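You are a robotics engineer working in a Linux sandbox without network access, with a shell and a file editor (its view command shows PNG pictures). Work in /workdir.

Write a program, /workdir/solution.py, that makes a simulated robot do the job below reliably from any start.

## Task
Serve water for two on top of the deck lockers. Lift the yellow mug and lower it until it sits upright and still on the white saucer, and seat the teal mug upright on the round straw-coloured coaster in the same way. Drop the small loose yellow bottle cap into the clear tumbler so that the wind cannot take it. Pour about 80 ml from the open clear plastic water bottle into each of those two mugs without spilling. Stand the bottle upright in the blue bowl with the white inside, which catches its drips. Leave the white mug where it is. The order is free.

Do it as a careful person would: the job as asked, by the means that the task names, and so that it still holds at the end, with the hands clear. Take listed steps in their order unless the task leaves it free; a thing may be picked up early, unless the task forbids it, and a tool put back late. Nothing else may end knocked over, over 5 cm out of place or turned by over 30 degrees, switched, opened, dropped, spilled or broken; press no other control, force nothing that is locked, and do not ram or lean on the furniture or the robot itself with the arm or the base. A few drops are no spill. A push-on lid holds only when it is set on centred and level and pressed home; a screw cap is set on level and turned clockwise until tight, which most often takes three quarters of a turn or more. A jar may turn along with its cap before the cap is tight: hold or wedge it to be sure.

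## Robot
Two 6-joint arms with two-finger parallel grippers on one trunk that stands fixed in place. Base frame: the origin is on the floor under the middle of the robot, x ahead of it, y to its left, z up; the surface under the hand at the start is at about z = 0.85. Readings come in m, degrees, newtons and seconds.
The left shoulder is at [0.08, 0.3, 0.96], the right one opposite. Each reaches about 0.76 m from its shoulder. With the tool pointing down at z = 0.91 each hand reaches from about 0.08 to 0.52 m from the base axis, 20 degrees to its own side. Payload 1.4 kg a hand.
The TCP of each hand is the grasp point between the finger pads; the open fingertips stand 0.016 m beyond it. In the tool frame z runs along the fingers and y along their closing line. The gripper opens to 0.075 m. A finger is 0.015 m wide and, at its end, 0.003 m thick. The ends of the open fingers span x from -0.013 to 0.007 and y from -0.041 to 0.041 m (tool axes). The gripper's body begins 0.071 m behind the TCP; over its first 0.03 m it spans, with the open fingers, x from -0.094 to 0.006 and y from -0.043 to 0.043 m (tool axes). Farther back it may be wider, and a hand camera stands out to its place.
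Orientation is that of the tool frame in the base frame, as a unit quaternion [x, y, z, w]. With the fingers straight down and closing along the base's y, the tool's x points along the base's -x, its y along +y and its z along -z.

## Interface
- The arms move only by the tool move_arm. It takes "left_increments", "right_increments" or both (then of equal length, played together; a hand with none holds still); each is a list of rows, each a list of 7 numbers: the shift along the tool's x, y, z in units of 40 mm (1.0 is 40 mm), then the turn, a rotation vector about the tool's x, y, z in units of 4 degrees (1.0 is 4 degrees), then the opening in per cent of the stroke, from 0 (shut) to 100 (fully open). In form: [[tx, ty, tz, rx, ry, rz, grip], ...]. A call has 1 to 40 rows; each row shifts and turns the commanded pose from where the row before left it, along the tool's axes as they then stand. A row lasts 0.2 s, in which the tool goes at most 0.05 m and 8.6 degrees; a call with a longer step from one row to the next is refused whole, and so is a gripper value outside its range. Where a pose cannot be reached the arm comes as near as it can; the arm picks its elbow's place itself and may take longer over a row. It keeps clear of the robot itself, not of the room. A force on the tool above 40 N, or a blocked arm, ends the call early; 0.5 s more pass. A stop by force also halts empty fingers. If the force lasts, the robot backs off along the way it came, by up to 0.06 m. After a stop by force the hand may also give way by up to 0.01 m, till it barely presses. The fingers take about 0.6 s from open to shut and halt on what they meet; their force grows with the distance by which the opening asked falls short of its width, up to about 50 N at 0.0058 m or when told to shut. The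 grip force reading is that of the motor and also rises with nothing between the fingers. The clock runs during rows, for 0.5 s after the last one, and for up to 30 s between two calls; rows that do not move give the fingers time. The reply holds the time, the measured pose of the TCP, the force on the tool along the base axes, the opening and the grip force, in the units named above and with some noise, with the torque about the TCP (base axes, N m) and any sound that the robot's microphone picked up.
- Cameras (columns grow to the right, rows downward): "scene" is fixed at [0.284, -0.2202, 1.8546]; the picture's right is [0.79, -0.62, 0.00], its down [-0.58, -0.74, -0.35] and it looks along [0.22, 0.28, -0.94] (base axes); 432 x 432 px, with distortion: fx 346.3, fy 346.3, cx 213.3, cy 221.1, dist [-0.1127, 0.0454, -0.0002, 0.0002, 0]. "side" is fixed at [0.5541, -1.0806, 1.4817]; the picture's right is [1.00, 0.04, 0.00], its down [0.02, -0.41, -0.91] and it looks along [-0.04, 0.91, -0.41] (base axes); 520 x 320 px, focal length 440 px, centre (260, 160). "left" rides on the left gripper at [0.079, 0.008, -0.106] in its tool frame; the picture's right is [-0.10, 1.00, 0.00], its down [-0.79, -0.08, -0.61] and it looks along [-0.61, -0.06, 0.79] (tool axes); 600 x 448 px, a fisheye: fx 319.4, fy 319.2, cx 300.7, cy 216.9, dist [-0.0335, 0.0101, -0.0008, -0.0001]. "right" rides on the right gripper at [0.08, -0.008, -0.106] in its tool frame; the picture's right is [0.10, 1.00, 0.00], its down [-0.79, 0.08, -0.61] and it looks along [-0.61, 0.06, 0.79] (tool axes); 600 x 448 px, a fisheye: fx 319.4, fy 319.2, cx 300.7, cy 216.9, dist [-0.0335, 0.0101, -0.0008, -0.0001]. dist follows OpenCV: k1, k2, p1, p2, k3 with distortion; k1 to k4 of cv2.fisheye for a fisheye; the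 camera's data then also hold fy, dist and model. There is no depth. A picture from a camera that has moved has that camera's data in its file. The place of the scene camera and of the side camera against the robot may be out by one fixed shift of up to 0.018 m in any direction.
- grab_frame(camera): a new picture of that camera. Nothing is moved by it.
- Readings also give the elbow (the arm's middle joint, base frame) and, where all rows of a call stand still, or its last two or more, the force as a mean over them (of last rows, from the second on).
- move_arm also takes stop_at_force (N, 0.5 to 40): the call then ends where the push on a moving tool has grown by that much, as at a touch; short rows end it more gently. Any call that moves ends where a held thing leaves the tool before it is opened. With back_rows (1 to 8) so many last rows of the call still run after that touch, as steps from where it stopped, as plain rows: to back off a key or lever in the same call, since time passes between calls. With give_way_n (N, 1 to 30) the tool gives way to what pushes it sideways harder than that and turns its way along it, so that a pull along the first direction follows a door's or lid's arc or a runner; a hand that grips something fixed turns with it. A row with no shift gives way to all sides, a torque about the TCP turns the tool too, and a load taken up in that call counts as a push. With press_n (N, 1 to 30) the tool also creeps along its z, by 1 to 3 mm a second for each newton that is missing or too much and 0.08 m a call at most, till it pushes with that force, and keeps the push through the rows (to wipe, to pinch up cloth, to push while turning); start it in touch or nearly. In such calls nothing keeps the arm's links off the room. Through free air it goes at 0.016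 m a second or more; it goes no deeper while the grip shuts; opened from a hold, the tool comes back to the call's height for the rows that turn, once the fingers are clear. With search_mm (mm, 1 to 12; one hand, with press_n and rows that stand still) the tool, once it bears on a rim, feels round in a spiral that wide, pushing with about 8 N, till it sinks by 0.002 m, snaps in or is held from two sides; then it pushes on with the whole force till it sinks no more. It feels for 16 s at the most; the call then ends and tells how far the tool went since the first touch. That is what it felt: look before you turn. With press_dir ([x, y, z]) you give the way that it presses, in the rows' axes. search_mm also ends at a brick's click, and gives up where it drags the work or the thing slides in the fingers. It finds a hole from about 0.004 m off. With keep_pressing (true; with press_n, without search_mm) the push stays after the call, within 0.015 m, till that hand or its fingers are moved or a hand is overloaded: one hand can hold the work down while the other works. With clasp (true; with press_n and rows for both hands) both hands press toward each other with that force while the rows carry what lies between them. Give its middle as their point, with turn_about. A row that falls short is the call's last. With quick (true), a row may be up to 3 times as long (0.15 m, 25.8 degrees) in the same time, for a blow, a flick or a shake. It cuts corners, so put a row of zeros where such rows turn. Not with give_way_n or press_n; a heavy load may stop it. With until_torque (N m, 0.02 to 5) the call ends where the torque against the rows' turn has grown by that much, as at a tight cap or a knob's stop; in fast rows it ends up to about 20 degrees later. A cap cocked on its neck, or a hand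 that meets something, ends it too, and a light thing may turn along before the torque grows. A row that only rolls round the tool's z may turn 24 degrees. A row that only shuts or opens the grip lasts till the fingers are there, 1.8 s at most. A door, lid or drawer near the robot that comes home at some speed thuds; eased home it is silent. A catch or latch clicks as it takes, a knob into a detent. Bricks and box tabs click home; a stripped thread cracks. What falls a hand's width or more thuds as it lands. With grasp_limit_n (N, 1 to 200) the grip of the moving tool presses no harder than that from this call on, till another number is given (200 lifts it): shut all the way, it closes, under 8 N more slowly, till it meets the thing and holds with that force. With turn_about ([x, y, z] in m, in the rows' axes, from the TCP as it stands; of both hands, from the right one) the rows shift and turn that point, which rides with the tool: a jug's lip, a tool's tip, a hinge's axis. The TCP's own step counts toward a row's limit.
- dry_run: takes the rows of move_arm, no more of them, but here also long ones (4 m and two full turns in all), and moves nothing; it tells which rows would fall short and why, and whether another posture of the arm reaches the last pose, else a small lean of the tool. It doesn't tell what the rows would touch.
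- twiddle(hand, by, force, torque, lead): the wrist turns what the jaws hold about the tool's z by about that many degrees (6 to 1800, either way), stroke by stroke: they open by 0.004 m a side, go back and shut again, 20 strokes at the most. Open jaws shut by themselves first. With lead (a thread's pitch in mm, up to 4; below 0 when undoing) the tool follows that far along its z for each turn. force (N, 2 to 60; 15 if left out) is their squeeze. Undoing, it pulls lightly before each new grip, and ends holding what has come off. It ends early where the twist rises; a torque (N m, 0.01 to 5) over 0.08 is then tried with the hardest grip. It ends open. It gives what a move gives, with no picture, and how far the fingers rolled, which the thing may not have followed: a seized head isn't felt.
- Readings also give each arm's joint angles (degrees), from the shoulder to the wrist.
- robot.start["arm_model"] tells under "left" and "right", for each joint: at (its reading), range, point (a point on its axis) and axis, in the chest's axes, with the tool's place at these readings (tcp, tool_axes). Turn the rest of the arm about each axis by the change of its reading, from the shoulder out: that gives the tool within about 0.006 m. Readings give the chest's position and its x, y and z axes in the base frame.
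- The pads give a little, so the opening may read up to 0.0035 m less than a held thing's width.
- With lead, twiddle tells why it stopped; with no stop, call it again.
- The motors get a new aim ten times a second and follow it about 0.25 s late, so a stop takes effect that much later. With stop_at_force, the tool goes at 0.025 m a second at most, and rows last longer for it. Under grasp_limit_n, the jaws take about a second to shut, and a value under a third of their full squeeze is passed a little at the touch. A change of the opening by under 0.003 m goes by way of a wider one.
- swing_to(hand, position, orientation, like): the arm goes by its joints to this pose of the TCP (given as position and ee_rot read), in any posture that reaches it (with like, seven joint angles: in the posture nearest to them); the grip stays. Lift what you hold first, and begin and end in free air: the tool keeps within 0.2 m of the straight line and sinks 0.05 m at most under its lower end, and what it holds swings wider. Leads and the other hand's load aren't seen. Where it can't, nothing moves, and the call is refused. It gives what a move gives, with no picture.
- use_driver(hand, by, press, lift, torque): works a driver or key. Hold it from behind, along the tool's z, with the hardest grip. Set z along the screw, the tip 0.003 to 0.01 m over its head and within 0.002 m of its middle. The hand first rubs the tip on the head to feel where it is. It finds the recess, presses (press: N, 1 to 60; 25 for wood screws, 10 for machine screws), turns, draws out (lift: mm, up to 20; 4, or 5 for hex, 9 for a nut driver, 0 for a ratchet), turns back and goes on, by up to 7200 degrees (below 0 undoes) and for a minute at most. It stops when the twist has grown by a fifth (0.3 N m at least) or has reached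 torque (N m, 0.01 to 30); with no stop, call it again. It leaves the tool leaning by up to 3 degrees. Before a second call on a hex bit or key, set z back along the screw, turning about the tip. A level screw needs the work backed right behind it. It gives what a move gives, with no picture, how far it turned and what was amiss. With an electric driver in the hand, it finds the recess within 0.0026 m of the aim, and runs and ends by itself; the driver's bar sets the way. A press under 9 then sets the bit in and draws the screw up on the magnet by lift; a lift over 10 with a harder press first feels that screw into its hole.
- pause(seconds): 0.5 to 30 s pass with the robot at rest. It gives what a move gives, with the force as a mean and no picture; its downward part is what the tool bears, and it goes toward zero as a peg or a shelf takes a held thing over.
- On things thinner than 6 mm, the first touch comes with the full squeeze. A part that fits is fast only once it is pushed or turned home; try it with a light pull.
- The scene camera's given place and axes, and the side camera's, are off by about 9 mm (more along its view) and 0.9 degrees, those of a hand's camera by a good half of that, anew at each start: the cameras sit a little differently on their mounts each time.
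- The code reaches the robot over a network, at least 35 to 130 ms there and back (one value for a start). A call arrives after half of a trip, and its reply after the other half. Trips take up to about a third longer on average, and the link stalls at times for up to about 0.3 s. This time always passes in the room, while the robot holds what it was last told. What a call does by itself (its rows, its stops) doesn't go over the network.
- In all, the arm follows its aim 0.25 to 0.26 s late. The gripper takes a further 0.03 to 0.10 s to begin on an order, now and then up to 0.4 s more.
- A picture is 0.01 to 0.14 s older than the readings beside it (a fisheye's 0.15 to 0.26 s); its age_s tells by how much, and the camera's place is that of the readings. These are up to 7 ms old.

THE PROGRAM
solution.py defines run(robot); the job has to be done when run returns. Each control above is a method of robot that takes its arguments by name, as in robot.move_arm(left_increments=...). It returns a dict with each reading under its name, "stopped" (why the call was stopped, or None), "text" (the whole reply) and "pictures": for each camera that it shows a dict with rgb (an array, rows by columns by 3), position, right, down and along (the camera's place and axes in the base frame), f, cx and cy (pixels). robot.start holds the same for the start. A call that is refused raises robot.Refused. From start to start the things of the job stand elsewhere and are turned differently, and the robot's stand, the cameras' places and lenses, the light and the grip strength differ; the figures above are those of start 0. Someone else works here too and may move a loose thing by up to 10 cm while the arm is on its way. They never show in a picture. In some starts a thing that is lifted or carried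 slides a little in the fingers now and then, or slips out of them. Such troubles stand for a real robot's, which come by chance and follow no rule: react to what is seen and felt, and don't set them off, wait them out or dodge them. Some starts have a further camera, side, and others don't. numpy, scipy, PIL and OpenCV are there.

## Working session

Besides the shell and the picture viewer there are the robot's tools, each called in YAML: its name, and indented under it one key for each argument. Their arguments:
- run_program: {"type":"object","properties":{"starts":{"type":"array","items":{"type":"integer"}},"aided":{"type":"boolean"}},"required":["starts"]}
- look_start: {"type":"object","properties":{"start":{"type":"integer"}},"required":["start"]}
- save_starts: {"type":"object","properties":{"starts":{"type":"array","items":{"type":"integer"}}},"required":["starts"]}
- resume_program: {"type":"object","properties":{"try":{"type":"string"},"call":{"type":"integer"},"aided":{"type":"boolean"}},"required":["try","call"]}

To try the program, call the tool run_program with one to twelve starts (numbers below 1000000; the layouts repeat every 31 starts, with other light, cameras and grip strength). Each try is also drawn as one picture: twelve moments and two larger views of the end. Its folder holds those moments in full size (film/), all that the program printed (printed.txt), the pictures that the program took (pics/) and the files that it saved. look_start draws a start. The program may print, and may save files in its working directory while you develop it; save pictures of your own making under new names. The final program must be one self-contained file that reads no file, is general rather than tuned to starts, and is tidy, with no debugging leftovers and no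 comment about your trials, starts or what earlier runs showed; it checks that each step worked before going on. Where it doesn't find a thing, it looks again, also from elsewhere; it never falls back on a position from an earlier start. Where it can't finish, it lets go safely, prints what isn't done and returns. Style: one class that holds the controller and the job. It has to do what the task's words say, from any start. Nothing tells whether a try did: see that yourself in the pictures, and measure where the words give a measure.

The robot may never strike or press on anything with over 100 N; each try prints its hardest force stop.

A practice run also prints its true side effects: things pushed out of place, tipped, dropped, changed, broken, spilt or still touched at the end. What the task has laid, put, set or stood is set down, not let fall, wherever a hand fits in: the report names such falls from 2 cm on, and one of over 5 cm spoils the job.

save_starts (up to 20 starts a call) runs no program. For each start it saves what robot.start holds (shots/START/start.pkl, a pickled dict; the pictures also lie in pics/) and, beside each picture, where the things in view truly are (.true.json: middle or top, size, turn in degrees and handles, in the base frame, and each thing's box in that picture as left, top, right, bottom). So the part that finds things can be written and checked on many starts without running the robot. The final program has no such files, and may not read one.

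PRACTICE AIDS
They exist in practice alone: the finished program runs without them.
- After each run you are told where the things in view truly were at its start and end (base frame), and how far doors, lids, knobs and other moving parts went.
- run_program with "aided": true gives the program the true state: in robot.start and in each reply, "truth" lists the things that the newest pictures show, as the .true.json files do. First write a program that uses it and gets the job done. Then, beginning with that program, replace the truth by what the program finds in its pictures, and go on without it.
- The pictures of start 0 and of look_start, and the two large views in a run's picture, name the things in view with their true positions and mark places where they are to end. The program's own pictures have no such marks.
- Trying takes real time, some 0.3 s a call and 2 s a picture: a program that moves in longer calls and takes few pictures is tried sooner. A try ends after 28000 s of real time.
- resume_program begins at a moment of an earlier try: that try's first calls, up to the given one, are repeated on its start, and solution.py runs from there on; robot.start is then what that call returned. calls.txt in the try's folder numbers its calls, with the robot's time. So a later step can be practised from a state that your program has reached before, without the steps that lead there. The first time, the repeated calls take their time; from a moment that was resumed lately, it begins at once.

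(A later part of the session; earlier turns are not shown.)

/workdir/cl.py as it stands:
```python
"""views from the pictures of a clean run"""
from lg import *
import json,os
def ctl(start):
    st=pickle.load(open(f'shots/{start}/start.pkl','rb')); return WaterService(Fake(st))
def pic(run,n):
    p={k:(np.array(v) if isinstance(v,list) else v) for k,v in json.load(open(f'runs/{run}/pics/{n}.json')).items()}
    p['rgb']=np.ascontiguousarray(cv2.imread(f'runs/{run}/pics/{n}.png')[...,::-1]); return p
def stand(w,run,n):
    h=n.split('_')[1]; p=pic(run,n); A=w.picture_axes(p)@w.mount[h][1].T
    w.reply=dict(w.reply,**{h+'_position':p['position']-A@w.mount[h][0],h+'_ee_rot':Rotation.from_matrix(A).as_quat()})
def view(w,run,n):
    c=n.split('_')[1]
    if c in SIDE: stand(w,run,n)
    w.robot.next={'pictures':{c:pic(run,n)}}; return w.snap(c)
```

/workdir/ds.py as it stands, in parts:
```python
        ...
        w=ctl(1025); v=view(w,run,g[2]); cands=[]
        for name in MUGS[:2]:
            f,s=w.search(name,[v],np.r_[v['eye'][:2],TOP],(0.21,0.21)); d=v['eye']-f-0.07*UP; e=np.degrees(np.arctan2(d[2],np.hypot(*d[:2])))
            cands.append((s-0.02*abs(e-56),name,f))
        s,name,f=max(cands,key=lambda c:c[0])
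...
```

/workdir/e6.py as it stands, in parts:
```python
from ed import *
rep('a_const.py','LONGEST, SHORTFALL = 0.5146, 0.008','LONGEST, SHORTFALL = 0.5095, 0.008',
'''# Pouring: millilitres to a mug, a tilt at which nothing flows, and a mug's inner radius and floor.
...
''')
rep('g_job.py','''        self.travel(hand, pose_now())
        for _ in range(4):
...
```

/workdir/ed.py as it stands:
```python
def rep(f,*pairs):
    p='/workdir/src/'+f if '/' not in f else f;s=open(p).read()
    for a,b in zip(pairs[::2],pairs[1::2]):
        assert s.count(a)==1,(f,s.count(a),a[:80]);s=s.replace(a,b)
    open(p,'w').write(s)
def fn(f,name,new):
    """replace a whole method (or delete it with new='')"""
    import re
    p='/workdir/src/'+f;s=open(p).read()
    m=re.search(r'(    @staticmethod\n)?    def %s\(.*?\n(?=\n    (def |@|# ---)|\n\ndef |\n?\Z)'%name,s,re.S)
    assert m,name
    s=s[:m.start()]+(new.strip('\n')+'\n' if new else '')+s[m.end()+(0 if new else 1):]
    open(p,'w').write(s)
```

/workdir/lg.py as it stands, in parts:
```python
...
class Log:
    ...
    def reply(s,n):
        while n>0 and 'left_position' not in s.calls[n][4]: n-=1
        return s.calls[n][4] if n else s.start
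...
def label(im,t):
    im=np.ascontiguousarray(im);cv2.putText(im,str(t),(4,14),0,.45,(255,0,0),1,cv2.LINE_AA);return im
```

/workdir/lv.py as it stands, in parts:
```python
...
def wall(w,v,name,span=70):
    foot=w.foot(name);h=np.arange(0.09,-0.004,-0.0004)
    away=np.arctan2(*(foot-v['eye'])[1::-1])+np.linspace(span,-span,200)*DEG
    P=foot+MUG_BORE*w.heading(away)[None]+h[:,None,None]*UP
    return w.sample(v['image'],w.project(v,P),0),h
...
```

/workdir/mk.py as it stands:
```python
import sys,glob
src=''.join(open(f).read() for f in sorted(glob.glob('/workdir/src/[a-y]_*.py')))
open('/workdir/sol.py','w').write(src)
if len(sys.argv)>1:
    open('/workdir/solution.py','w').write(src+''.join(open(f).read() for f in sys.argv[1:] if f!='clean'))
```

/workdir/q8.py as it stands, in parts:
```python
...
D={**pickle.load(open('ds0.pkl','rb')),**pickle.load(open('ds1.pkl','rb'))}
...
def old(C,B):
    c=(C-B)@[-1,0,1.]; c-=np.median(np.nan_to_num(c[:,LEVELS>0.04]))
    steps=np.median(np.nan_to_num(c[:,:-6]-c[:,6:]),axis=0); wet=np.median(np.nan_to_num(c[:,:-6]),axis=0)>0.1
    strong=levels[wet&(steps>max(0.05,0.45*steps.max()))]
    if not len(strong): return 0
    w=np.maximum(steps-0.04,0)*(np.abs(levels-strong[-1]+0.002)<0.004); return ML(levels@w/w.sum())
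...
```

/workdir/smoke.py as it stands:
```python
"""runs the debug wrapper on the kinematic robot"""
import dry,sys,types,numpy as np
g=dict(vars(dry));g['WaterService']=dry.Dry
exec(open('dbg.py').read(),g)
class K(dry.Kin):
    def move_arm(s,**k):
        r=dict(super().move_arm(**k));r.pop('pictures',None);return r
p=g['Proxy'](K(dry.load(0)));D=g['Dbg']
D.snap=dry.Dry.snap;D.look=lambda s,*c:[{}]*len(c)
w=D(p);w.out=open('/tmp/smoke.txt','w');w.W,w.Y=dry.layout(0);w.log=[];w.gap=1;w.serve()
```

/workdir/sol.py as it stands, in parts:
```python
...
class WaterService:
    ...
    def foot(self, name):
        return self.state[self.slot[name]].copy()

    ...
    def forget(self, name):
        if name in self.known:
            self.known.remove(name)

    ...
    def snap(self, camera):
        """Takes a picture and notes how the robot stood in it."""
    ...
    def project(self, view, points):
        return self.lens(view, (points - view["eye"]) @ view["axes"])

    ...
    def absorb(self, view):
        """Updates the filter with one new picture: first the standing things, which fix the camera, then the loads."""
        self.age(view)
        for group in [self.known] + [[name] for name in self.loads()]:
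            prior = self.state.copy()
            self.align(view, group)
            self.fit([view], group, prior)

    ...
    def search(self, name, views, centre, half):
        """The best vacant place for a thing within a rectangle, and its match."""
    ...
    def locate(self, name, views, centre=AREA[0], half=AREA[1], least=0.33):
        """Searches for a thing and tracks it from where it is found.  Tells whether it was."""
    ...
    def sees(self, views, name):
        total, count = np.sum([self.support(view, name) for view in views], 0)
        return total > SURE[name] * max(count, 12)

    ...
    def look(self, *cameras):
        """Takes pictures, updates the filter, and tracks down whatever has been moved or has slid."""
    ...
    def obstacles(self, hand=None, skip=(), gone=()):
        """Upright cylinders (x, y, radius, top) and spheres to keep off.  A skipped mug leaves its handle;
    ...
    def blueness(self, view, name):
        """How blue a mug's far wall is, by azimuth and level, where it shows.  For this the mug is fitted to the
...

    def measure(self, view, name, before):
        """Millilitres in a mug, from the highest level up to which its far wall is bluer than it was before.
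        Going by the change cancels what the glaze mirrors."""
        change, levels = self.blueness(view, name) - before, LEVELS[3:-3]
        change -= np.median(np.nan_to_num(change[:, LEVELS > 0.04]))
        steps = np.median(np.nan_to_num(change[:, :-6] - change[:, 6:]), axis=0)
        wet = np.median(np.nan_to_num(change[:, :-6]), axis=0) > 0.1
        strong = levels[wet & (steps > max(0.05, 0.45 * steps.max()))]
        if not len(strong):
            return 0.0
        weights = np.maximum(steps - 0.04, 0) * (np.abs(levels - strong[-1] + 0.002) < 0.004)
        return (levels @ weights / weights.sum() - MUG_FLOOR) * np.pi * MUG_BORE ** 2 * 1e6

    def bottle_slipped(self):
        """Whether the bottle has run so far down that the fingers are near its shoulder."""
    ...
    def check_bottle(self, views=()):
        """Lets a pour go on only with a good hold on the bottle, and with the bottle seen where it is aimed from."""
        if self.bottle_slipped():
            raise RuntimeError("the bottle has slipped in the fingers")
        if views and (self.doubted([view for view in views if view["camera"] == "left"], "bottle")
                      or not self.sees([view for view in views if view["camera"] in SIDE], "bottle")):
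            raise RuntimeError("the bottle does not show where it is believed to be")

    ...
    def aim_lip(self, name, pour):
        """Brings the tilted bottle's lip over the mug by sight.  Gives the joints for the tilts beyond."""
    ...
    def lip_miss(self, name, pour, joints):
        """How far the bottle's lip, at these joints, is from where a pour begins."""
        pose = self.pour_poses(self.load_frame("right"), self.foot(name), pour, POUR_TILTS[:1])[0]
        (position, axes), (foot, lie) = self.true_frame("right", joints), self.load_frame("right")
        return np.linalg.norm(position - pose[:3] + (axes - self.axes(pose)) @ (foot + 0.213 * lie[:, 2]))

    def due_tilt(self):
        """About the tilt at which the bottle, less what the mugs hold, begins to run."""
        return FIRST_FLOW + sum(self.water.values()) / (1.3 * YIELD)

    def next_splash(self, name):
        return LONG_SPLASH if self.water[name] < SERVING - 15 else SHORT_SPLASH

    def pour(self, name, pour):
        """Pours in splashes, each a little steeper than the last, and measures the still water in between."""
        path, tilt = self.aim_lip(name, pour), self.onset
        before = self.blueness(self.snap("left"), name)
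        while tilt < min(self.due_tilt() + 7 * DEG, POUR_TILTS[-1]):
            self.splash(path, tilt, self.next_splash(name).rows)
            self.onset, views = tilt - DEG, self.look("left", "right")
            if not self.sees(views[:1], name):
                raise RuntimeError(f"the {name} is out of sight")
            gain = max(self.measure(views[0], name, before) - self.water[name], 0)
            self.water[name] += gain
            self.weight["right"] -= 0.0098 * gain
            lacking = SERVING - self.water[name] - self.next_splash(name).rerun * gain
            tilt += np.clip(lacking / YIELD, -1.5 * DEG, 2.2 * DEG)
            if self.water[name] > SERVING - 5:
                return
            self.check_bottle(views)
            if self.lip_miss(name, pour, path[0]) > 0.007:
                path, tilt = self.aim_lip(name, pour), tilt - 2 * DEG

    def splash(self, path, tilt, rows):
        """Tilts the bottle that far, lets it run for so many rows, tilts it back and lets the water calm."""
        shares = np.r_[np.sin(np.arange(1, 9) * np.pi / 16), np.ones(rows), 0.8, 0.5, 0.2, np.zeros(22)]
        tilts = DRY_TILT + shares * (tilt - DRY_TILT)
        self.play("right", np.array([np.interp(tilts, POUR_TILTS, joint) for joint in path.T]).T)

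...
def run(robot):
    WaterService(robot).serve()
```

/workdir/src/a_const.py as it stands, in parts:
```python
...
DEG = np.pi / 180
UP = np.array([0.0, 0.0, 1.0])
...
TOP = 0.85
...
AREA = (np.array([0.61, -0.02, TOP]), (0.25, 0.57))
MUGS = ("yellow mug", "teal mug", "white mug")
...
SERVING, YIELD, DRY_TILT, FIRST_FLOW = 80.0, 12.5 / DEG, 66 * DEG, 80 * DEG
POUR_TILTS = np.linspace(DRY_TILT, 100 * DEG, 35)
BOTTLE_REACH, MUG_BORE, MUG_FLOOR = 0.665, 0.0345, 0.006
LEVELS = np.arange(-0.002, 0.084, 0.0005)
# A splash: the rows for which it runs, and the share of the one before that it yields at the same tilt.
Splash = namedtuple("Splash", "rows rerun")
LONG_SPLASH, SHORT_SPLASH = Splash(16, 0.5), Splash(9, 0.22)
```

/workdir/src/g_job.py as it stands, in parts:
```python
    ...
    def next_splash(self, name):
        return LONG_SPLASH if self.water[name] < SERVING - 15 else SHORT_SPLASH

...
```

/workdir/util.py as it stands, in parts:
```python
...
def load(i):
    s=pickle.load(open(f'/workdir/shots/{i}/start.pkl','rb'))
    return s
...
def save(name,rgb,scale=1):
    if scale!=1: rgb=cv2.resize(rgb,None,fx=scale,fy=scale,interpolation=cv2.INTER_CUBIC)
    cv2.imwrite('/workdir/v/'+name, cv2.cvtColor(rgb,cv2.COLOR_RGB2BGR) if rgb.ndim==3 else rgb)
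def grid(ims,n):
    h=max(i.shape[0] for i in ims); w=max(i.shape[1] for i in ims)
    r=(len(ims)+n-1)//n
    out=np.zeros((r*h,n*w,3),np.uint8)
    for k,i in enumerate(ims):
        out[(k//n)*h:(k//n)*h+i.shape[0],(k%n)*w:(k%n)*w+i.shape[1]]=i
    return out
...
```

```bash
cd /workdir && python - <<'E'
from q8 import *
for k in sorted(D): print(k[0][-4:],k[1][:3],k[2][:4],[int(old(C,D[k][0][1])) for n,C,im in D[k][1:]])
save('a.png',grid([label(D[k][-1][2],k[0][-4:]+' '+k[1][:3]) for k in sorted(D)],11))
E
```

```text
1004 170 yell [0, 0, 0, 0, 0, 37, 70, 76]
1004 222 teal [0, 0, 0, 39, 72]
1005 159 yell [0, 0, 0, 0, 0, 26, 59, 65, 79]
1005 220 yell [0, 0, 0, 0, 0, 0]
1006 128 teal [0, 0, 0, 0, 0, 30, 61, 73, 74]
1006 188 teal [0, 0, 0, 0, 0, 0]
1007 176 yell [0, 0, 0, 0, 0, 0, 34, 68, 70, 80]
1007 240 teal [0, 33, 77]
1008 185 yell [0, 0, 0, 0, 0, 0, 31, 71, 71, 72, 79]
1008 254 teal [0, 0, 0, 0, 15, 39, 87]
1009 173 yell [0, 0, 0, 0, 0, 43, 61, 79]
1009 231 teal [0, 0, 15, 47, 78]
1010 173 yell [0, 0, 0, 0, 0, 26, 66, 66, 78]
1010 231 teal [0, 0, 18, 64, 67, 68, 75]
1011 189 yell [0, 0, 0, 0, 0, 18, 37, 73, 73, 75]
1011 257 teal [0, 0, 38, 68, 67, 77]
1012 174 yell [0, 0, 0, 0, 16, 46, 72, 74]
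1013 113 teal [0, 0, 0, 0, 0, 25, 55, 80]
1013 353 yell [0, 0, 0, 0, 0, 26, 67, 69, 71, 72, 82]
1014 175 yell [0, 0, 0, 0, 0, 27, 66, 67, 74]
1014 236 teal [0, 0, 17, 46, 73, 75]
1015 178 yell [0, 0, 0, 0, 0, 32, 69, 70, 71, 79]
1015 241 teal [0, 0, 28, 73]
1016 166 yell [0, 0, 0, 0, 0, 28, 56, 77]
1016 221 yell [0, 0, 0, 0, 0]
1017 167 teal [0, 0, 0, 0, 0, 22, 56, 67, 79]
1017 233 yell [0, 0, 231, 266, 0]
1018 166 yell [0, 0, 0, 0, 0, 0, 0, 0]
1018 227 yell [0, 27, 54, 77]
1019 170 yell [0, 0, 0, 0, 0, 25, 52, 76]
1019 225 yell [0, 0, 0, 0, 0]
1020 182 yell [0, 0, 0, 0, 0, 18, 49, 67, 81]
1021 168 yell [0, 0, 0, 0, 17, 51, 68, 75]
1022 168 yell [0, 0, 0, 0, 0, 35, 72, 74]
1022 224 teal [0, 0, 0, 37, 74]
1023 163 yell [0, 0, 0, 0, 0, 35, 75]
1024 130 teal [0, 0, 0, 0, 0, 21, 51, 73, 74]
1024 194 yell [0, 0, 41, 42, 41, 41, 64, 76]
1025 171 yell [0, 0, 0, 0, 0, 0, 34, 76]
1025 230 teal [0, 13, 43, 25, 38, 173]
1026 124 teal [0, 0, 0, 0, 0, 0, 44, 75, 79]
1026 190 yell [0, 0, 14, 38, 89]
1027 193 teal [0, 0, 0, 0, 0]
```

View /workdir/v/a.png

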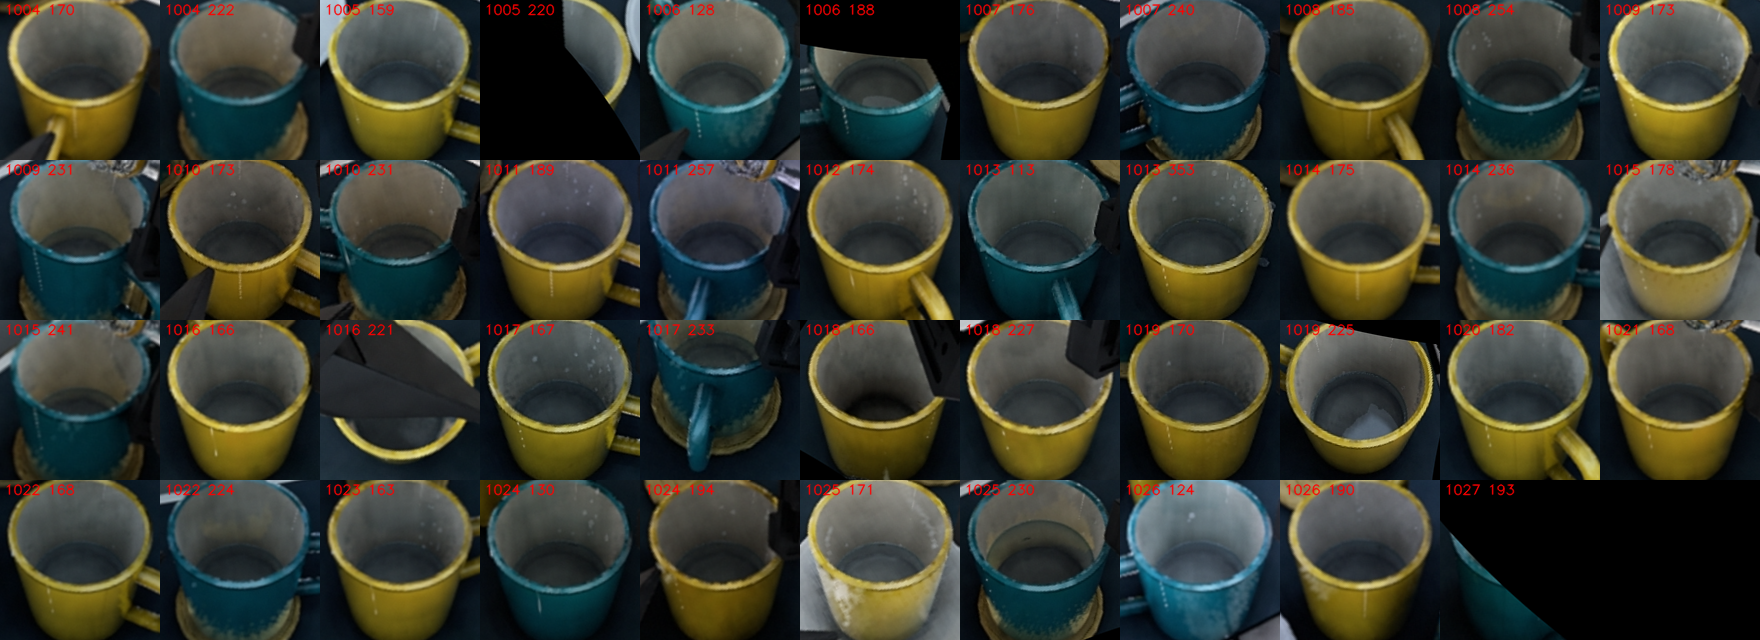

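```bash
cd /workdir && python - <<'E'
s=open('ds.py').read()
s=s.replace("""        for name in MUGS[:2]:
            f,s=w.search""","""        if (run[-4:],g[0][:3]) not in [tuple(x.split()) for x in '1005 220,1006 188,1016 221,1017 233,1019 225,1027 193,1012 231,1020 245,1021 222,1023 213,1027 121'.split(',')] and run[-4:]!='1018': continue
        for name,dz in product(MUGS[:2],(-0.008,0,0.008,0.016,0.024)):
            w.resting=lambda n,F:np.array(F)*[1,1,0]+(TOP+dz)*UP
            f,s=w.search""").replace("cands.append((s-0.02*abs(e-56),name,f))","cands.append((s-0.02*abs(e-56)-(not 40<w.project(v,f+0.07*UP)[1]<170),name,f))").replace("(0.21,0.21)","(0.17,0.17)")
open('ds2.py','w').write(s)
E
(OMP_NUM_THREADS=1 python ds2.py ds2.pkl 029_start1005 029_start1006 029_start1012 030_start1016 030_start1017 030_start1019 030_start1020 &  OMP_NUM_THREADS=1 python ds2.py ds3.pkl 030_start1021 030_start1023 030_start1027 030_start1018; wait)
sed -i "s/^D=.*/D={}\nfor i in range(4):\n    for k,v in pickle.load(open(f'ds{i}.pkl','rb')).items(): D[k[0],k[1],'']=v/" q8.py
python - <<'E'
from q8 import *
for i in (2,3):
  for k,s in pickle.load(open(f'ds{i}.pkl','rb')).items(): print(k[0][-4:],k[1][:3],k[2][:4],[int(old(C,s[0][1])) for n,C,im in s[1:]])
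E
OMP_NUM_THREADS=1 python q8.py
```

```text
6
7
1005 220 teal [0, 0, 34, 70, 70, 76]
1006 188 yell [0, 0, 37, 70, 70, 86]
1012 231 teal [0, 0, 0, 20, 65, 66, 73, 78]
1016 221 teal [0, 0, 14, 41, 90]
1017 233 teal [0, 0, 36, 76, 83]
1019 225 teal [0, 0, 40, 65, 83]
1020 245 teal [0, 33, 64, 84]
1021 222 teal [0, 0, 0, 32, 65, 63, 65, 70, 78]
1023 213 teal [0, 0, 21, 63, 71, 75]
1027 121 teal [0, 0, 0, 0, 0, 0, 35, 72, 74, 81]
1027 193 yell [0, 0, 46, 67, 78]
1018 166 teal [0, 0, 0, 0, 0, 27, 45, 84]
1018 227 yell [0, 28, 54, 78]
5 25 15 min [  7.7   0.    0.  -22.6  -7.7] 10% [  9.1   2.4   3.7 -20.1  -5.7] med [ 13.4   9.6  11.4 -16.3   0. ] max [17.2 15.3 18.2  2.3 15.5]
25 50 46 min [  5.6   4.1   5.2 -25.7 -11.9] 10% [ 10.2   8.6   9.3 -19.8  -6.9] med [12.1 10.7 11.6 -3.8  7.6] max [18.6 17.7 18.  11.1 25.7]
50 200 114 min [  6.8   5.8   5.4 -20.9  -3.6] 10% [11.2  9.6  9.6 -2.9  5.6] med [13.1 11.6 11.7  7.8 15.8] max [18.7 17.2 16.9 31.6 33.4]
dry 176 [ 5.3  3.4  9.8  3.9 23.5]
    [4.3 3.4 3.9 3.8 7.8] 1026 167_left 28.044604919514388
    [ 4.8  3.2  1.8 -0.2 11. ] 1023 194_left -24.305324263579138
    [ 4.1  2.8  4.  -0.3  9.1] 1027 212_left -24.305324263579138
    [ 5.3  0.7  4.4  3.9 15.1] 1010 251_left 13.08748229577338
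    [ 1.9  0.6  1.6  0.8 14.7] 1017 204_left -7.478561311870504
above 175 [ 5.2  4.   4.4  3.5 13.8]
    [4.8 4.  2.1 2.7 5.6] 1012 274_left 89.74273574244603
    [4.5 4.  2.4 1.9 5.5] 1012 265_left 82.26417443057552
    [5.2 3.9 2.8 0.7 6.8] 1011 286_left 84.13381475854317
    [ 4.3  3.8  4.1  0.5 11.5] 1011 277_left 54.21956951106114
    [4.4 3.8 2.7 0.8 6.5] 1016 247_left 57.9588501669964
[[ 84.   15.4  14.1  14.1  26.1  29.7]
 [122.   10.5   7.9  12.3  25.8  31.6]]
```

```bash
cd /workdir && python - <<'E'
from ed import *
fn('g_job.py','measure','''    def measure(self, view, name, before):
        """Millilitres in a mug, from the highest step in how much bluer its far wall is than before.  Going by the
        change cancels what the glaze mirrors; where that has changed too, the step must run right across the wall."""
        now, levels = self.blueness(view, name), LEVELS[3:-3]
        change = now - before - np.median(np.nan_to_num((now - before)[:, LEVELS > 0.04]))
        edges = np.nan_to_num([part[:, :-6] - part[:, 6:] for part in (change, now)])
        steps, across = np.median(edges[0], axis=0), np.percentile(edges, 20, axis=1).min(0) > 0.06
        wet = np.median(np.nan_to_num(change[:, :-6]), axis=0) > 0.1
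        strong = levels[wet & (steps > max(0.05, 0.45 * steps.max())) | wet.any() & across]
        if not len(strong):
            return 0.0
        weights = np.maximum(steps - 0.04, 0) * (np.abs(levels - strong[-1] + 0.002) < 0.004)
        return (levels @ weights / weights.sum() - MUG_FLOOR) * np.pi * MUG_BORE ** 2 * 1e6
''')
fn('g_job.py','pour','''    def pour(self, name, pour):
        """Pours in splashes, each a little steeper than the last, and measures the still water in between.
        If the level seems to have sunk, the water line was missed, and the splash's likely yield is counted."""
        path, tilt, likely = self.aim_lip(name, pour), self.onset, 0.0
        before = self.blueness(self.snap("left"), name)
        while tilt < min(self.due_tilt() + 7 * DEG, POUR_TILTS[-1]):
            self.splash(path, tilt, self.next_splash(name).rows)
            self.onset, views = tilt - DEG, self.look("left", "right")
            if not self.sees(views[:1], name):
                raise RuntimeError(f"the {name} is out of sight")
            rise = self.measure(views[0], name, before) - self.water[name]
            gain = max(rise if rise > -10 else likely, 0)
            self.water[name] += gain
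            self.weight["right"] -= 0.0098 * gain
            if self.water[name] > SERVING - 5:
                return
            _, rerun, aim = self.next_splash(name)
            step = np.clip((aim - self.water[name] - rerun * gain) / YIELD, -1.5 * DEG, 2.2 * DEG)
            tilt, likely = tilt + step, (gain > 10) * (rerun * gain + YIELD * step)
            self.check_bottle(views)
            if self.lip_miss(name, pour, path[0]) > 0.007:
                path, tilt, likely = self.aim_lip(name, pour), tilt - 2 * DEG, 0.0
''')
rep('a_const.py','''# A splash: the rows for which it runs, and the share of the one before that it yields at the same tilt.
Splash = namedtuple("Splash", "rows rerun")
LONG_SPLASH, SHORT_SPLASH = Splash(16, 0.5), Splash(9, 0.22)
''','''# A splash: its rows, the share of the last splash that it yields at the same tilt, and the millilitres it aims at.
Splash = namedtuple("Splash", "rows rerun aim")
LONG_SPLASH, SHORT_SPLASH = Splash(16, 0.4, SERVING - 7), Splash(9, 0.22, SERVING + 1)
''')
E
python mk.py && awk 'length>120' sol.py; cat > q9.py <<'E'
from q8 import *
w=ctl(1025); nd=0
for k in sorted(D):
    s=D[k]; B=s[0][1]
    for n,C,im in s[1:]:
        w.blueness=lambda v,name:C@[-1,0,1.]; a,b=old(C,B),w.measure(None,'x',B@[-1,0,1.]); nd+=1
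        if abs(a-b)>1: print(k[0],n,'%.0f -> %.0f'%(a,b))
print(nd)
run='030_start1024'; w=ctl(1024); w.__dict__.update(pickle.load(open('w1024.pkl','rb'))); w.stowed=True; w.reply['right_width']=0.007
grp=('314_left','315_right','316_scene','317_side')
for n in grp[:2]: stand(w,run,n)
P=[view(w,run,n) for n in grp]
for v in P: w.absorb(v)
print(w.search('bottle',P,*AREA),w.locate('bottle',P),w.foot('bottle')*1000,len(w.obstacles()[0]))
w.forget('bottle'); print(w.locate('bottle',P),w.obstacles()[0][-1]*1000)
E
OMP_NUM_THREADS=1 python q9.py & OMP_NUM_THREADS=1 python smoke.py 2>&1 | tail -3; wait; grep -n "def pour(" -B3 -A26 sol.py | cut -c1-60 | sed -n '1,5p;25,30p'
```

```text
Water is served: 80 ml in the teal mug and 80 ml in the yellow mug.
030_start1025 261_left 26 -> 83
030_start1025 265_left 39 -> 126
351
(array([ 0.8, -0.6,  0.8]), np.float64(0.3967959188645886)) False [ 487. -288.  857.] 9
False [ 489.  -287.6   50.  1070. ]
1762-    def next_splash(self, name):
1763-        return LONG_SPLASH if self.water[name] < SERVIN
1764-
1765:    def pour(self, name, pour):
1766-        """Pours in splashes, each a little steeper tha
1786-                path, tilt, likely = self.aim_lip(name,
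1787-
1788-    def splash(self, path, tilt, rows):
1789-        """Tilts the bottle that far, lets it run for s
1790-        shares = np.r_[np.sin(np.arange(1, 9) * np.pi /
1791-        tilts = DRY_TILT + shares * (tilt - DRY_TILT)
```

```bash
cd /workdir && sed -i 's/LONG_SPLASH if self.water\[name\] < SERVING - 15/LONG_SPLASH if self.water[name] < SERVING - 22/' src/g_job.py && python mk.py clean && OMP_NUM_THREADS=1 python smoke.py 2>&1 | tail -2; awk 'length>120' solution.py; cp -r src bak/s031 && cp solution.py bak/solution_031.py && md5sum solution.py && diff bak/solution_030.py solution.py | grep -c '^[<>]'
```

```text
Water is served: 80 ml in the teal mug and 80 ml in the yellow mug.
10358a3750dd1edf76b382f74c8af61b  solution.py
48
```

run_program:
  starts: [1055,1056,1028,1029,1030,1031,1032,1033,1034,1044,1048,1049]

```text
start 1055: the program ran to its end; ended at 548 s after 347 calls; force stops 0; side effects: none; picture: runs/032_start1055/film.png
truly, at the start (base frame, m): mug middle [0.521, -0.006, 0.894], turned -67.0 degrees; woven coaster middle [0.739, -0.086, 0.852], turned 33.0 degrees; lid middle [0.481, 0.27, 0.856], turned 0.0 degrees; deck tumbler middle [0.506, 0.153, 0.896], turned 103.0 degrees; mug middle [0.641, 0.26, 0.894], turned -16.0 degrees; saucer middle [0.702, 0.095, 0.86], turned 16.0 degrees; picnic water bottle middle [0.469, -0.151, 0.956], turned 111.0 degrees; bowl middle [0.486, -0.289, 0.879], turned 89.0 degrees; picnic mat middle [0.579, 0.579, 0.852]; game locker door middle [0.369, -0.245, 0.47], turned to 0.0 degrees (shut 0.0, open 95.0); towel locker door middle [0.369, 0.205, 0.47], turned to 0.0 degrees (shut 0.0, open 95.0)
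truly, at the end (base frame, m): mug middle [0.727, -0.103, 0.899], turned -123.0 degrees; woven coaster middle [0.74, -0.087, 0.852], turned 31.0 degrees; lid middle [0.508, 0.151, 0.868], turned -25.0 degrees; deck tumbler middle [0.506, 0.153, 0.896], turned 103.0 degrees; mug middle [0.718, 0.082, 0.9], turned -43.0 degrees; saucer middle [0.702, 0.095, 0.86], turned 16.0 degrees; picnic water bottle middle [0.487, -0.288, 0.963], turned 95.0 degrees; bowl middle [0.486, -0.289, 0.879], turned 89.0 degrees; picnic mat middle [0.579, 0.579, 0.852]
truly, parts that move: game locker door turns from 0 (shut) to 95 (open) degrees: 0 at the start, 0 to 0 on the way, 0 at the end; towel locker door turns from 0 (shut) to 95 (open) degrees: 0 at the start, 0 to 0 on the way, 0 at the end
500 s: the left hand does not come to rest
Water is served: 82 ml in the teal mug and 83 ml in the yellow mug.

start 1056: the program ran to its end; ended at 453 s after 271 calls; force stops 0; side effects: none; picture: runs/032_start1056/film.png
truly, at the start (base frame, m): mug middle [0.43, -0.053, 0.894], turned -2.0 degrees; woven coaster middle [0.662, -0.045, 0.852], turned 168.0 degrees; lid middle [0.412, 0.27, 0.856], turned 0.0 degrees; deck tumbler middle [0.413, 0.047, 0.896], turned 0.0 degrees; mug middle [0.553, 0.272, 0.894], turned -26.0 degrees; saucer middle [0.562, 0.1, 0.86], turned 0.0 degrees; picnic water bottle middle [0.551, -0.191, 0.956], turned 87.0 degrees; bowl middle [0.497, -0.323, 0.879], turned -75.0 degrees; picnic mat middle [0.579, 0.579, 0.852]; mug middle [0.681, -0.42, 0.894], turned 0.0 degrees; game locker door middle [0.369, -0.245, 0.47], turned to 0.0 degrees (shut 0.0, open 95.0); towel locker door middle [0.369, 0.205, 0.47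], turned to 0.0 degrees (shut 0.0, open 95.0)
truly, at the end (base frame, m): mug middle [0.682, -0.05, 0.899], turned -24.0 degrees; woven coaster middle [0.665, -0.044, 0.852], turned 168.0 degrees; lid middle [0.416, 0.046, 0.868], turned -35.0 degrees; deck tumbler middle [0.413, 0.047, 0.896], turned 0.0 degrees; mug middle [0.575, 0.088, 0.9], turned -40.0 degrees; saucer middle [0.562, 0.1, 0.86], turned 0.0 degrees; picnic water bottle middle [0.498, -0.321, 0.963], turned 73.0 degrees; bowl middle [0.497, -0.323, 0.879], turned -75.0 degrees; picnic mat middle [0.579, 0.579, 0.852]
truly, parts that move: game locker door turns from 0 (shut) to 95 (open) degrees: 0 at the start, 0 to 0 on the way, 0 at the end; towel locker door turns from 0 (shut) to 95 (open) degrees: 0 at the start, 0 to 0 on the way, 0 at the end
425 s: the bottle does not show where it was let go
Water is served: 79 ml in the teal mug and 77 ml in the yellow mug.

start 1028: the program ran to its end; ended at 515 s after 310 calls; force stops 0; side effects: none; picture: runs/032_start1028/film.png
truly, at the start (base frame, m): mug middle [0.495, -0.03, 0.894], turned 0.0 degrees; woven coaster middle [0.692, -0.138, 0.852], turned 82.0 degrees; lid middle [0.466, 0.27, 0.856], turned 0.0 degrees; deck tumbler middle [0.51, 0.075, 0.896], turned 101.0 degrees; mug middle [0.653, 0.278, 0.894], turned 153.0 degrees; saucer middle [0.708, 0.118, 0.86], turned -4.0 degrees; picnic water bottle middle [0.468, -0.127, 0.956], turned 58.0 degrees; bowl middle [0.509, -0.321, 0.879], turned 71.0 degrees; mug middle [0.735, -0.42, 0.894], turned 0.0 degrees; picnic mat middle [0.629, 0.579, 0.852]; game locker door middle [0.419, -0.245, 0.47], turned to 0.0 degrees (shut 0.0, open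 95.0); towel locker door middle [0.419, 0.205, 0.47], turned to 0.0 degrees (shut 0.0, open 95.0); deck cloth middle [0.631, -0.671, 0.853]
truly, at the end (base frame, m): mug middle [0.707, -0.147, 0.899], turned -21.0 degrees; woven coaster middle [0.692, -0.138, 0.852], turned 82.0 degrees; lid middle [0.511, 0.073, 0.868], turned -23.0 degrees; deck tumbler middle [0.51, 0.075, 0.896], turned 101.0 degrees; mug middle [0.687, 0.125, 0.9], turned 151.0 degrees; saucer middle [0.708, 0.118, 0.86], turned -4.0 degrees; picnic water bottle middle [0.511, -0.321, 0.963], turned 38.0 degrees; bowl middle [0.509, -0.321, 0.879], turned 71.0 degrees
truly, parts that move: game locker door turns from 0 (shut) to 95 (open) degrees: 0 at the start, 0 to 0 on the way, 0 at the end; towel locker door turns from 0 (shut) to 95 (open) degrees: 0 at the start, 0 to 0 on the way, 0 at the end
Water is served: 79 ml in the teal mug and 86 ml in the yellow mug.

start 1029: the program ran to its end; ended at 542 s after 347 calls; force stops 0; side effects: none; picture: runs/032_start1029/film.png
truly, at the start (base frame, m): mug middle [0.523, 0.1, 0.894], turned 89.0 degrees; woven coaster middle [0.726, -0.029, 0.852], turned -100.0 degrees; lid middle [0.5, 0.405, 0.856], turned 0.0 degrees; deck tumbler middle [0.494, 0.282, 0.896], turned 74.0 degrees; mug middle [0.639, 0.395, 0.894], turned 0.0 degrees; saucer middle [0.694, 0.257, 0.86], turned 86.0 degrees; picnic water bottle middle [0.611, -0.012, 0.956], turned 95.0 degrees; bowl middle [0.568, -0.272, 0.879], turned 166.0 degrees; deck cloth middle [0.631, -0.571, 0.853]; mug middle [0.769, -0.285, 0.894], turned 0.0 degrees; towel locker door middle [0.419, 0.305, 0.47], turned to 0.0 degrees (shut 0.0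, open 95.0); game locker door middle [0.419, -0.145, 0.47], turned to 0.0 degrees (shut 0.0, open 95.0)
truly, at the end (base frame, m): mug middle [0.729, -0.016, 0.899], turned 55.0 degrees; woven coaster middle [0.728, -0.028, 0.852], turned -100.0 degrees; lid middle [0.496, 0.281, 0.868], turned 1.0 degrees; deck tumbler middle [0.494, 0.282, 0.896], turned 74.0 degrees; mug middle [0.712, 0.25, 0.9], turned -25.0 degrees; saucer middle [0.694, 0.257, 0.86], turned 86.0 degrees; picnic water bottle middle [0.566, -0.269, 0.963], turned 73.0 degrees; bowl middle [0.568, -0.272, 0.879], turned 166.0 degrees
truly, parts that move: towel locker door turns from 0 (shut) to 95 (open) degrees: 0 at the start, 0 to 0 on the way, 0 at the end; game locker door turns from 0 (shut) to 95 (open) degrees: 0 at the start, 0 to 0 on the way, 0 at the end
99 s: the left arm stopped: the yellow mug has slipped out
Water is served: 78 ml in the teal mug and 79 ml in the yellow mug.

start 1030: the program ran to its end; ended at 532 s after 327 calls; force stops 0; side effects: none; picture: runs/032_start1030/film.png
truly, at the start (base frame, m): mug middle [0.494, 0.02, 0.894], turned 0.0 degrees; woven coaster middle [0.719, -0.02, 0.852], turned 107.0 degrees; lid middle [0.465, 0.32, 0.856], turned 0.0 degrees; deck tumbler middle [0.476, 0.12, 0.896], turned -1.0 degrees; mug middle [0.65, 0.333, 0.894], turned 100.0 degrees; saucer middle [0.611, 0.159, 0.86], turned -96.0 degrees; picnic water bottle middle [0.532, -0.096, 0.956], turned -3.0 degrees; bowl middle [0.534, -0.231, 0.879], turned -155.0 degrees; mug middle [0.734, -0.37, 0.894], turned 0.0 degrees; deck cloth middle [0.631, -0.621, 0.853]; picnic mat middle [0.629, 0.629, 0.852]; towel locker door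 middle [0.419, 0.255, 0.47], turned to 0.0 degrees (shut 0.0, open 95.0); game locker door middle [0.419, -0.195, 0.47], turned to 0.0 degrees (shut 0.0, open 95.0)
truly, at the end (base frame, m): mug middle [0.731, -0.032, 0.899], turned -41.0 degrees; woven coaster middle [0.72, -0.019, 0.852], turned 106.0 degrees; lid middle [0.479, 0.119, 0.868], turned -32.0 degrees; deck tumbler middle [0.476, 0.12, 0.896], turned 0.0 degrees; mug middle [0.607, 0.142, 0.9], turned -17.0 degrees; saucer middle [0.588, 0.148, 0.86], turned -118.0 degrees; picnic water bottle middle [0.534, -0.229, 0.963], turned -20.0 degrees; bowl middle [0.534, -0.231, 0.879], turned -155.0 degrees
truly, parts that move: towel locker door turns from 0 (shut) to 95 (open) degrees: 0 at the start, 0 to 0 on the way, 0 at the end; game locker door turns from 0 (shut) to 95 (open) degrees: 0 at the start, 0 to 0 on the way, 0 at the end
Water is served: 77 ml in the teal mug and 86 ml in the yellow mug.

start 1031: the program ran to its end; ended at 491 s after 331 calls; force stops 0; side effects: none; picture: runs/032_start1031/film.png
truly, at the start (base frame, m): mug middle [0.425, 0.05, 0.894], turned -81.0 degrees; woven coaster middle [0.69, 0.053, 0.852], turned -43.0 degrees; lid middle [0.429, 0.37, 0.856], turned 0.0 degrees; deck tumbler middle [0.429, 0.263, 0.896], turned -79.0 degrees; mug middle [0.55, 0.394, 0.894], turned 106.0 degrees; saucer middle [0.595, 0.224, 0.86], turned 175.0 degrees; picnic water bottle middle [0.549, -0.071, 0.956], turned -68.0 degrees; bowl middle [0.519, -0.29, 0.879], turned -45.0 degrees; mug middle [0.698, -0.32, 0.894], turned 0.0 degrees; deck cloth middle [0.581, -0.571, 0.853]; beaker middle [0.543, -0.195, 0.513], turned -89.0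 degrees; towel locker door middle [0.369, 0.305, 0.47], turned to 0.0 degrees (shut 0.0, open 95.0); game locker door middle [0.369, -0.145, 0.47], turned to 0.0 degrees (shut 0.0, open 95.0)
truly, at the end (base frame, m): mug middle [0.68, 0.036, 0.899], turned -115.0 degrees; woven coaster middle [0.69, 0.052, 0.852], turned -43.0 degrees; lid middle [0.431, 0.262, 0.868], turned -55.0 degrees; deck tumbler middle [0.429, 0.263, 0.896], turned -78.0 degrees; mug middle [0.603, 0.244, 0.9], turned 80.0 degrees; saucer middle [0.595, 0.224, 0.86], turned 175.0 degrees; picnic water bottle middle [0.518, -0.29, 0.963], turned -92.0 degrees; bowl middle [0.519, -0.29, 0.879], turned -45.0 degrees; deck cloth middle [0.581, -0.571, 0.853]; picnic mat middle [0.579, 0.679, 0.852]
truly, parts that move: towel locker door turns from 0 (shut) to 95 (open) degrees: 0 at the start, 0 to 0 on the way, 0 at the end; game locker door turns from 0 (shut) to 95 (open) degrees: 0 at the start, 0 to 0 on the way, 0 at the end
Water is served: 77 ml in the teal mug and 84 ml in the yellow mug.

start 1032: the program ran to its end; ended at 741 s after 456 calls; force stops 0; side effects: none; picture: runs/032_start1032/film.png
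truly, at the start (base frame, m): mug middle [0.543, 0.05, 0.894], turned -11.0 degrees; woven coaster middle [0.736, -0.036, 0.852], turned 134.0 degrees; lid middle [0.5, 0.363, 0.856], turned 0.0 degrees; deck tumbler middle [0.484, 0.176, 0.896], turned 4.0 degrees; mug middle [0.668, 0.361, 0.894], turned -12.0 degrees; saucer middle [0.67, 0.212, 0.86], turned -92.0 degrees; picnic water bottle middle [0.517, -0.069, 0.956], turned 107.0 degrees; bowl middle [0.591, -0.259, 0.879], turned -50.0 degrees; mug middle [0.769, -0.327, 0.894], turned 0.0 degrees; deck cloth middle [0.631, -0.621, 0.853]; picnic mat middle [0.629, 0.629, 0.852]; towel locker door middle [0.419, 0.255, 0.47], turned to 0.0 degrees (shut 0.0, open 95.0); game locker door middle [0.419, -0.195, 0.47], turned to 0.0 degrees (shut 0.0, open 95.0)
truly, at the end (base frame, m): mug middle [0.753, -0.046, 0.899], turned -38.0 degrees; woven coaster middle [0.738, -0.036, 0.852], turned 134.0 degrees; lid middle [0.487, 0.175, 0.868], turned -25.0 degrees; deck tumbler middle [0.484, 0.176, 0.896], turned 4.0 degrees; mug middle [0.68, 0.2, 0.9], turned -50.0 degrees; saucer middle [0.67, 0.212, 0.86], turned -92.0 degrees; picnic water bottle middle [0.592, -0.259, 0.963], turned 80.0 degrees; bowl middle [0.591, -0.259, 0.879], turned -50.0 degrees
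truly, parts that move: towel locker door turns from 0 (shut) to 95 (open) degrees: 0 at the start, 0 to 0 on the way, 0 at the end; game locker door turns from 0 (shut) to 95 (open) degrees: 0 at the start, 0 to 0 on the way, 0 at the end
327 s: the bottle does not reach the yellow mug
466 s: no grasp suits the teal mug
486 s: no grasp suits the teal mug
501 s: no grasp suits the teal mug
573 s: no grasp suits the teal mug
581 s: no grasp suits the teal mug
597 s: no grasp suits the teal mug
620 s: no grasp suits the teal mug
686 s: the right hand does not come to rest
Water is served: 81 ml in the teal mug and 86 ml in the yellow mug.

start 1033: the program ran to its end; ended at 542 s after 328 calls; force stops 0; side effects: none; picture: runs/032_start1033/film.png
truly, at the start (base frame, m): mug middle [0.51, -0.07, 0.894], turned -75.0 degrees; woven coaster middle [0.686, -0.106, 0.852], turned -57.0 degrees; lid middle [0.539, 0.27, 0.856], turned 0.0 degrees; deck tumbler middle [0.464, 0.163, 0.896], turned -9.0 degrees; mug middle [0.743, 0.268, 0.894], turned 84.0 degrees; saucer middle [0.7, 0.112, 0.86], turned 91.0 degrees; picnic water bottle middle [0.517, -0.187, 0.956], turned 171.0 degrees; bowl middle [0.651, -0.397, 0.879], turned 104.0 degrees; picnic mat middle [0.629, 0.579, 0.852]; game locker door middle [0.419, -0.245, 0.47], turned to 0.0 degrees (shut 0.0, open 95.0); mug middle [0.808, -0.42, 0.894], turned 0.0 degrees; towel locker door middle [0.419, 0.205, 0.47], turned to 0.0 degrees (shut 0.0, open 95.0); deck cloth middle [0.631, -0.671, 0.853]
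truly, at the end (base frame, m): mug middle [0.691, -0.124, 0.899], turned -75.0 degrees; woven coaster middle [0.687, -0.107, 0.852], turned -57.0 degrees; lid middle [0.468, 0.162, 0.868], turned -18.0 degrees; deck tumbler middle [0.464, 0.163, 0.896], turned -9.0 degrees; mug middle [0.702, 0.129, 0.9], turned 83.0 degrees; saucer middle [0.7, 0.112, 0.86], turned 91.0 degrees; picnic water bottle middle [0.649, -0.394, 0.963], turned 150.0 degrees; bowl middle [0.651, -0.397, 0.879], turned 104.0 degrees
truly, parts that move: game locker door turns from 0 (shut) to 95 (open) degrees: 0 at the start, 0 to 0 on the way, 0 at the end; towel locker door turns from 0 (shut) to 95 (open) degrees: 0 at the start, 0 to 0 on the way, 0 at the end
Water is served: 77 ml in the teal mug and 79 ml in the yellow mug.

start 1034: the program ran to its end; ended at 517 s after 318 calls; force stops 0; side effects: none; picture: runs/032_start1034/film.png
truly, at the start (base frame, m): mug middle [0.497, 0.02, 0.894], turned 0.0 degrees; woven coaster middle [0.686, -0.03, 0.852], turned 163.0 degrees; lid middle [0.468, 0.32, 0.856], turned 0.0 degrees; deck tumbler middle [0.482, 0.17, 0.896], turned 175.0 degrees; mug middle [0.631, 0.285, 0.894], turned -172.0 degrees; saucer middle [0.618, 0.15, 0.86], turned 0.0 degrees; picnic water bottle middle [0.554, -0.149, 0.956], turned -102.0 degrees; bowl middle [0.523, -0.297, 0.879], turned 51.0 degrees; mug middle [0.737, -0.37, 0.894], turned 0.0 degrees; deck cloth middle [0.631, -0.621, 0.853]; picnic mat middle [0.629, 0.629, 0.852]; towel locker door middle [0.419, 0.255, 0.47], turned to 0.0 degrees (shut 0.0, open 95.0); game locker door middle [0.419, -0.195, 0.47], turned to 0.0 degrees (shut 0.0, open 95.0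)
truly, at the end (base frame, m): mug middle [0.704, -0.028, 0.899], turned 1.0 degrees; woven coaster middle [0.686, -0.03, 0.852], turned 163.0 degrees; deck tumbler middle [0.482, 0.17, 0.896], turned 175.0 degrees; mug middle [0.601, 0.153, 0.9], turned -177.0 degrees; saucer middle [0.618, 0.15, 0.86], turned 0.0 degrees; picnic water bottle middle [0.526, -0.295, 0.963], turned -118.0 degrees; bowl middle [0.523, -0.297, 0.879], turned 51.0 degrees
truly, parts that move: towel locker door turns from 0 (shut) to 95 (open) degrees: 0 at the start, 0 to 0 on the way, 0 at the end; game locker door turns from 0 (shut) to 95 (open) degrees: 0 at the start, 0 to 0 on the way, 0 at the end
Water is served: 81 ml in the teal mug and 78 ml in the yellow mug.

start 1044: the program ran to its end; ended at 649 s after 397 calls; force stops 0; side effects: none; picture: runs/032_start1044/film.png
truly, at the start (base frame, m): mug middle [0.589, 0.073, 0.894], turned 179.0 degrees; woven coaster middle [0.707, -0.053, 0.852], turned 45.0 degrees; lid middle [0.517, 0.37, 0.856], turned 0.0 degrees; deck tumbler middle [0.52, 0.214, 0.896], turned -103.0 degrees; mug middle [0.782, 0.339, 0.894], turned -8.0 degrees; saucer middle [0.667, 0.2, 0.86], turned 0.0 degrees; picnic water bottle middle [0.56, -0.08, 0.956], turned 45.0 degrees; bowl middle [0.588, -0.274, 0.879], turned -59.0 degrees; mug middle [0.786, -0.32, 0.894], turned 0.0 degrees; deck cloth middle [0.681, -0.571, 0.853]; towel locker door middle [0.469, 0.305, 0.47], turned to 0.0 degrees (shut 0.0, open 95.0); game locker door middle [0.469, -0.145, 0.47], turned to 0.0 degrees (shut 0.0, open 95.0)
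truly, at the end (base frame, m): mug middle [0.695, -0.047, 0.899], turned 153.0 degrees; woven coaster middle [0.707, -0.053, 0.852], turned 45.0 degrees; lid middle [0.524, 0.214, 0.868], turned -22.0 degrees; deck tumbler middle [0.52, 0.214, 0.896], turned -103.0 degrees; mug middle [0.682, 0.19, 0.9], turned -30.0 degrees; saucer middle [0.667, 0.2, 0.86], turned 0.0 degrees; picnic water bottle middle [0.591, -0.274, 0.963], turned 19.0 degrees; bowl middle [0.588, -0.274, 0.879], turned -59.0 degrees
truly, parts that move: towel locker door turns from 0 (shut) to 95 (open) degrees: 0 at the start, 0 to 0 on the way, 0 at the end; game locker door turns from 0 (shut) to 95 (open) degrees: 0 at the start, 0 to 0 on the way, 0 at the end
71 s: there is no place to fill the yellow mug
86 s: there is no place to fill the yellow mug
104 s: there is no place to fill the yellow mug
Water is served: 80 ml in the teal mug and 81 ml in the yellow mug.

start 1048: the program ran to its end; ended at 513 s after 308 calls; force stops 0; side effects: none; picture: runs/032_start1048/film.png
truly, at the start (base frame, m): mug middle [0.47, -0.016, 0.894], turned -153.0 degrees; woven coaster middle [0.7, -0.04, 0.852], turned 40.0 degrees; lid middle [0.479, 0.27, 0.856], turned 0.0 degrees; deck tumbler middle [0.449, 0.147, 0.896], turned -14.0 degrees; mug middle [0.672, 0.291, 0.894], turned -131.0 degrees; saucer middle [0.675, 0.124, 0.86], turned -84.0 degrees; picnic water bottle middle [0.643, -0.18, 0.956], turned -56.0 degrees; bowl middle [0.505, -0.301, 0.879], turned -77.0 degrees; picnic mat middle [0.579, 0.579, 0.852]; mug middle [0.748, -0.42, 0.894], turned 0.0 degrees; beaker middle [0.442, -0.294, 0.513], turned -90.0 degrees; beaker middle [0.442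, -0.401, 0.513], turned -80.0 degrees; deck cloth middle [0.581, -0.671, 0.853]; game locker door middle [0.369, -0.245, 0.47], turned to 0.0 degrees (shut 0.0, open 95.0); towel locker door middle [0.369, 0.205, 0.47], turned to 0.0 degrees (shut 0.0, open 95.0)
truly, at the end (base frame, m): mug middle [0.689, -0.054, 0.899], turned -129.0 degrees; woven coaster middle [0.701, -0.039, 0.852], turned 40.0 degrees; lid middle [0.451, 0.145, 0.868], turned -17.0 degrees; deck tumbler middle [0.449, 0.147, 0.896], turned -14.0 degrees; mug middle [0.664, 0.112, 0.9], turned -145.0 degrees; saucer middle [0.675, 0.124, 0.86], turned -84.0 degrees; picnic water bottle middle [0.507, -0.299, 0.963], turned -62.0 degrees; bowl middle [0.505, -0.301, 0.879], turned -77.0 degrees; picnic mat middle [0.579, 0.579, 0.852]; deck cloth middle [0.581, -0.671, 0.853]
truly, parts that move: game locker door turns from 0 (shut) to 95 (open) degrees: 0 at the start, 0 to 0 on the way, 0 at the end; towel locker door turns from 0 (shut) to 95 (open) degrees: 0 at the start, 0 to 0 on the way, 0 at the end
Water is served: 81 ml in the teal mug and 78 ml in the yellow mug.

start 1049: the program ran to its end; ended at 513 s after 319 calls; force stops 0; side effects: none; picture: runs/032_start1049/film.png
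truly, at the start (base frame, m): mug middle [0.482, -0.104, 0.894], turned 157.0 degrees; woven coaster middle [0.749, -0.132, 0.852], turned 81.0 degrees; lid middle [0.481, 0.17, 0.856], turned 0.0 degrees; deck tumbler middle [0.438, 0.034, 0.896], turned 2.0 degrees; mug middle [0.649, 0.2, 0.894], turned 4.0 degrees; saucer middle [0.721, 0.02, 0.86], turned -174.0 degrees; picnic water bottle middle [0.677, -0.266, 0.956], turned -45.0 degrees; bowl middle [0.453, -0.487, 0.879], turned 40.0 degrees; picnic mat middle [0.579, 0.479, 0.852]; beaker middle [0.442, -0.394, 0.513], turned -90.0 degrees; mug middle [0.75, -0.52, 0.894], turned 0.0 degrees; game locker door middle [0.369, -0.345, 0.47], turned to 0.0 degrees (shut 0.0, open 95.0); beaker middle [0.442, -0.501, 0.513], turned -80.0 degrees
truly, at the end (base frame, m): mug middle [0.737, -0.125, 0.899], turned 143.0 degrees; woven coaster middle [0.752, -0.132, 0.852], turned 81.0 degrees; lid middle [0.44, 0.033, 0.868], turned -18.0 degrees; deck tumbler middle [0.438, 0.034, 0.896], turned 2.0 degrees; mug middle [0.739, 0.017, 0.9], turned -17.0 degrees; saucer middle [0.721, 0.02, 0.86], turned -174.0 degrees; picnic water bottle middle [0.453, -0.488, 0.963], turned -76.0 degrees; bowl middle [0.453, -0.487, 0.879], turned 40.0 degrees; picnic mat middle [0.579, 0.479, 0.852]
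truly, parts that move: game locker door turns from 0 (shut) to 95 (open) degrees: 0 at the start, 0 to 0 on the way, 0 at the end; towel locker door turns from 0 (shut) to 95 (open) degrees: 0 at the start, 0 to 0 on the way, 0 at the end
Water is served: 79 ml in the teal mug and 83 ml in the yellow mug.
```

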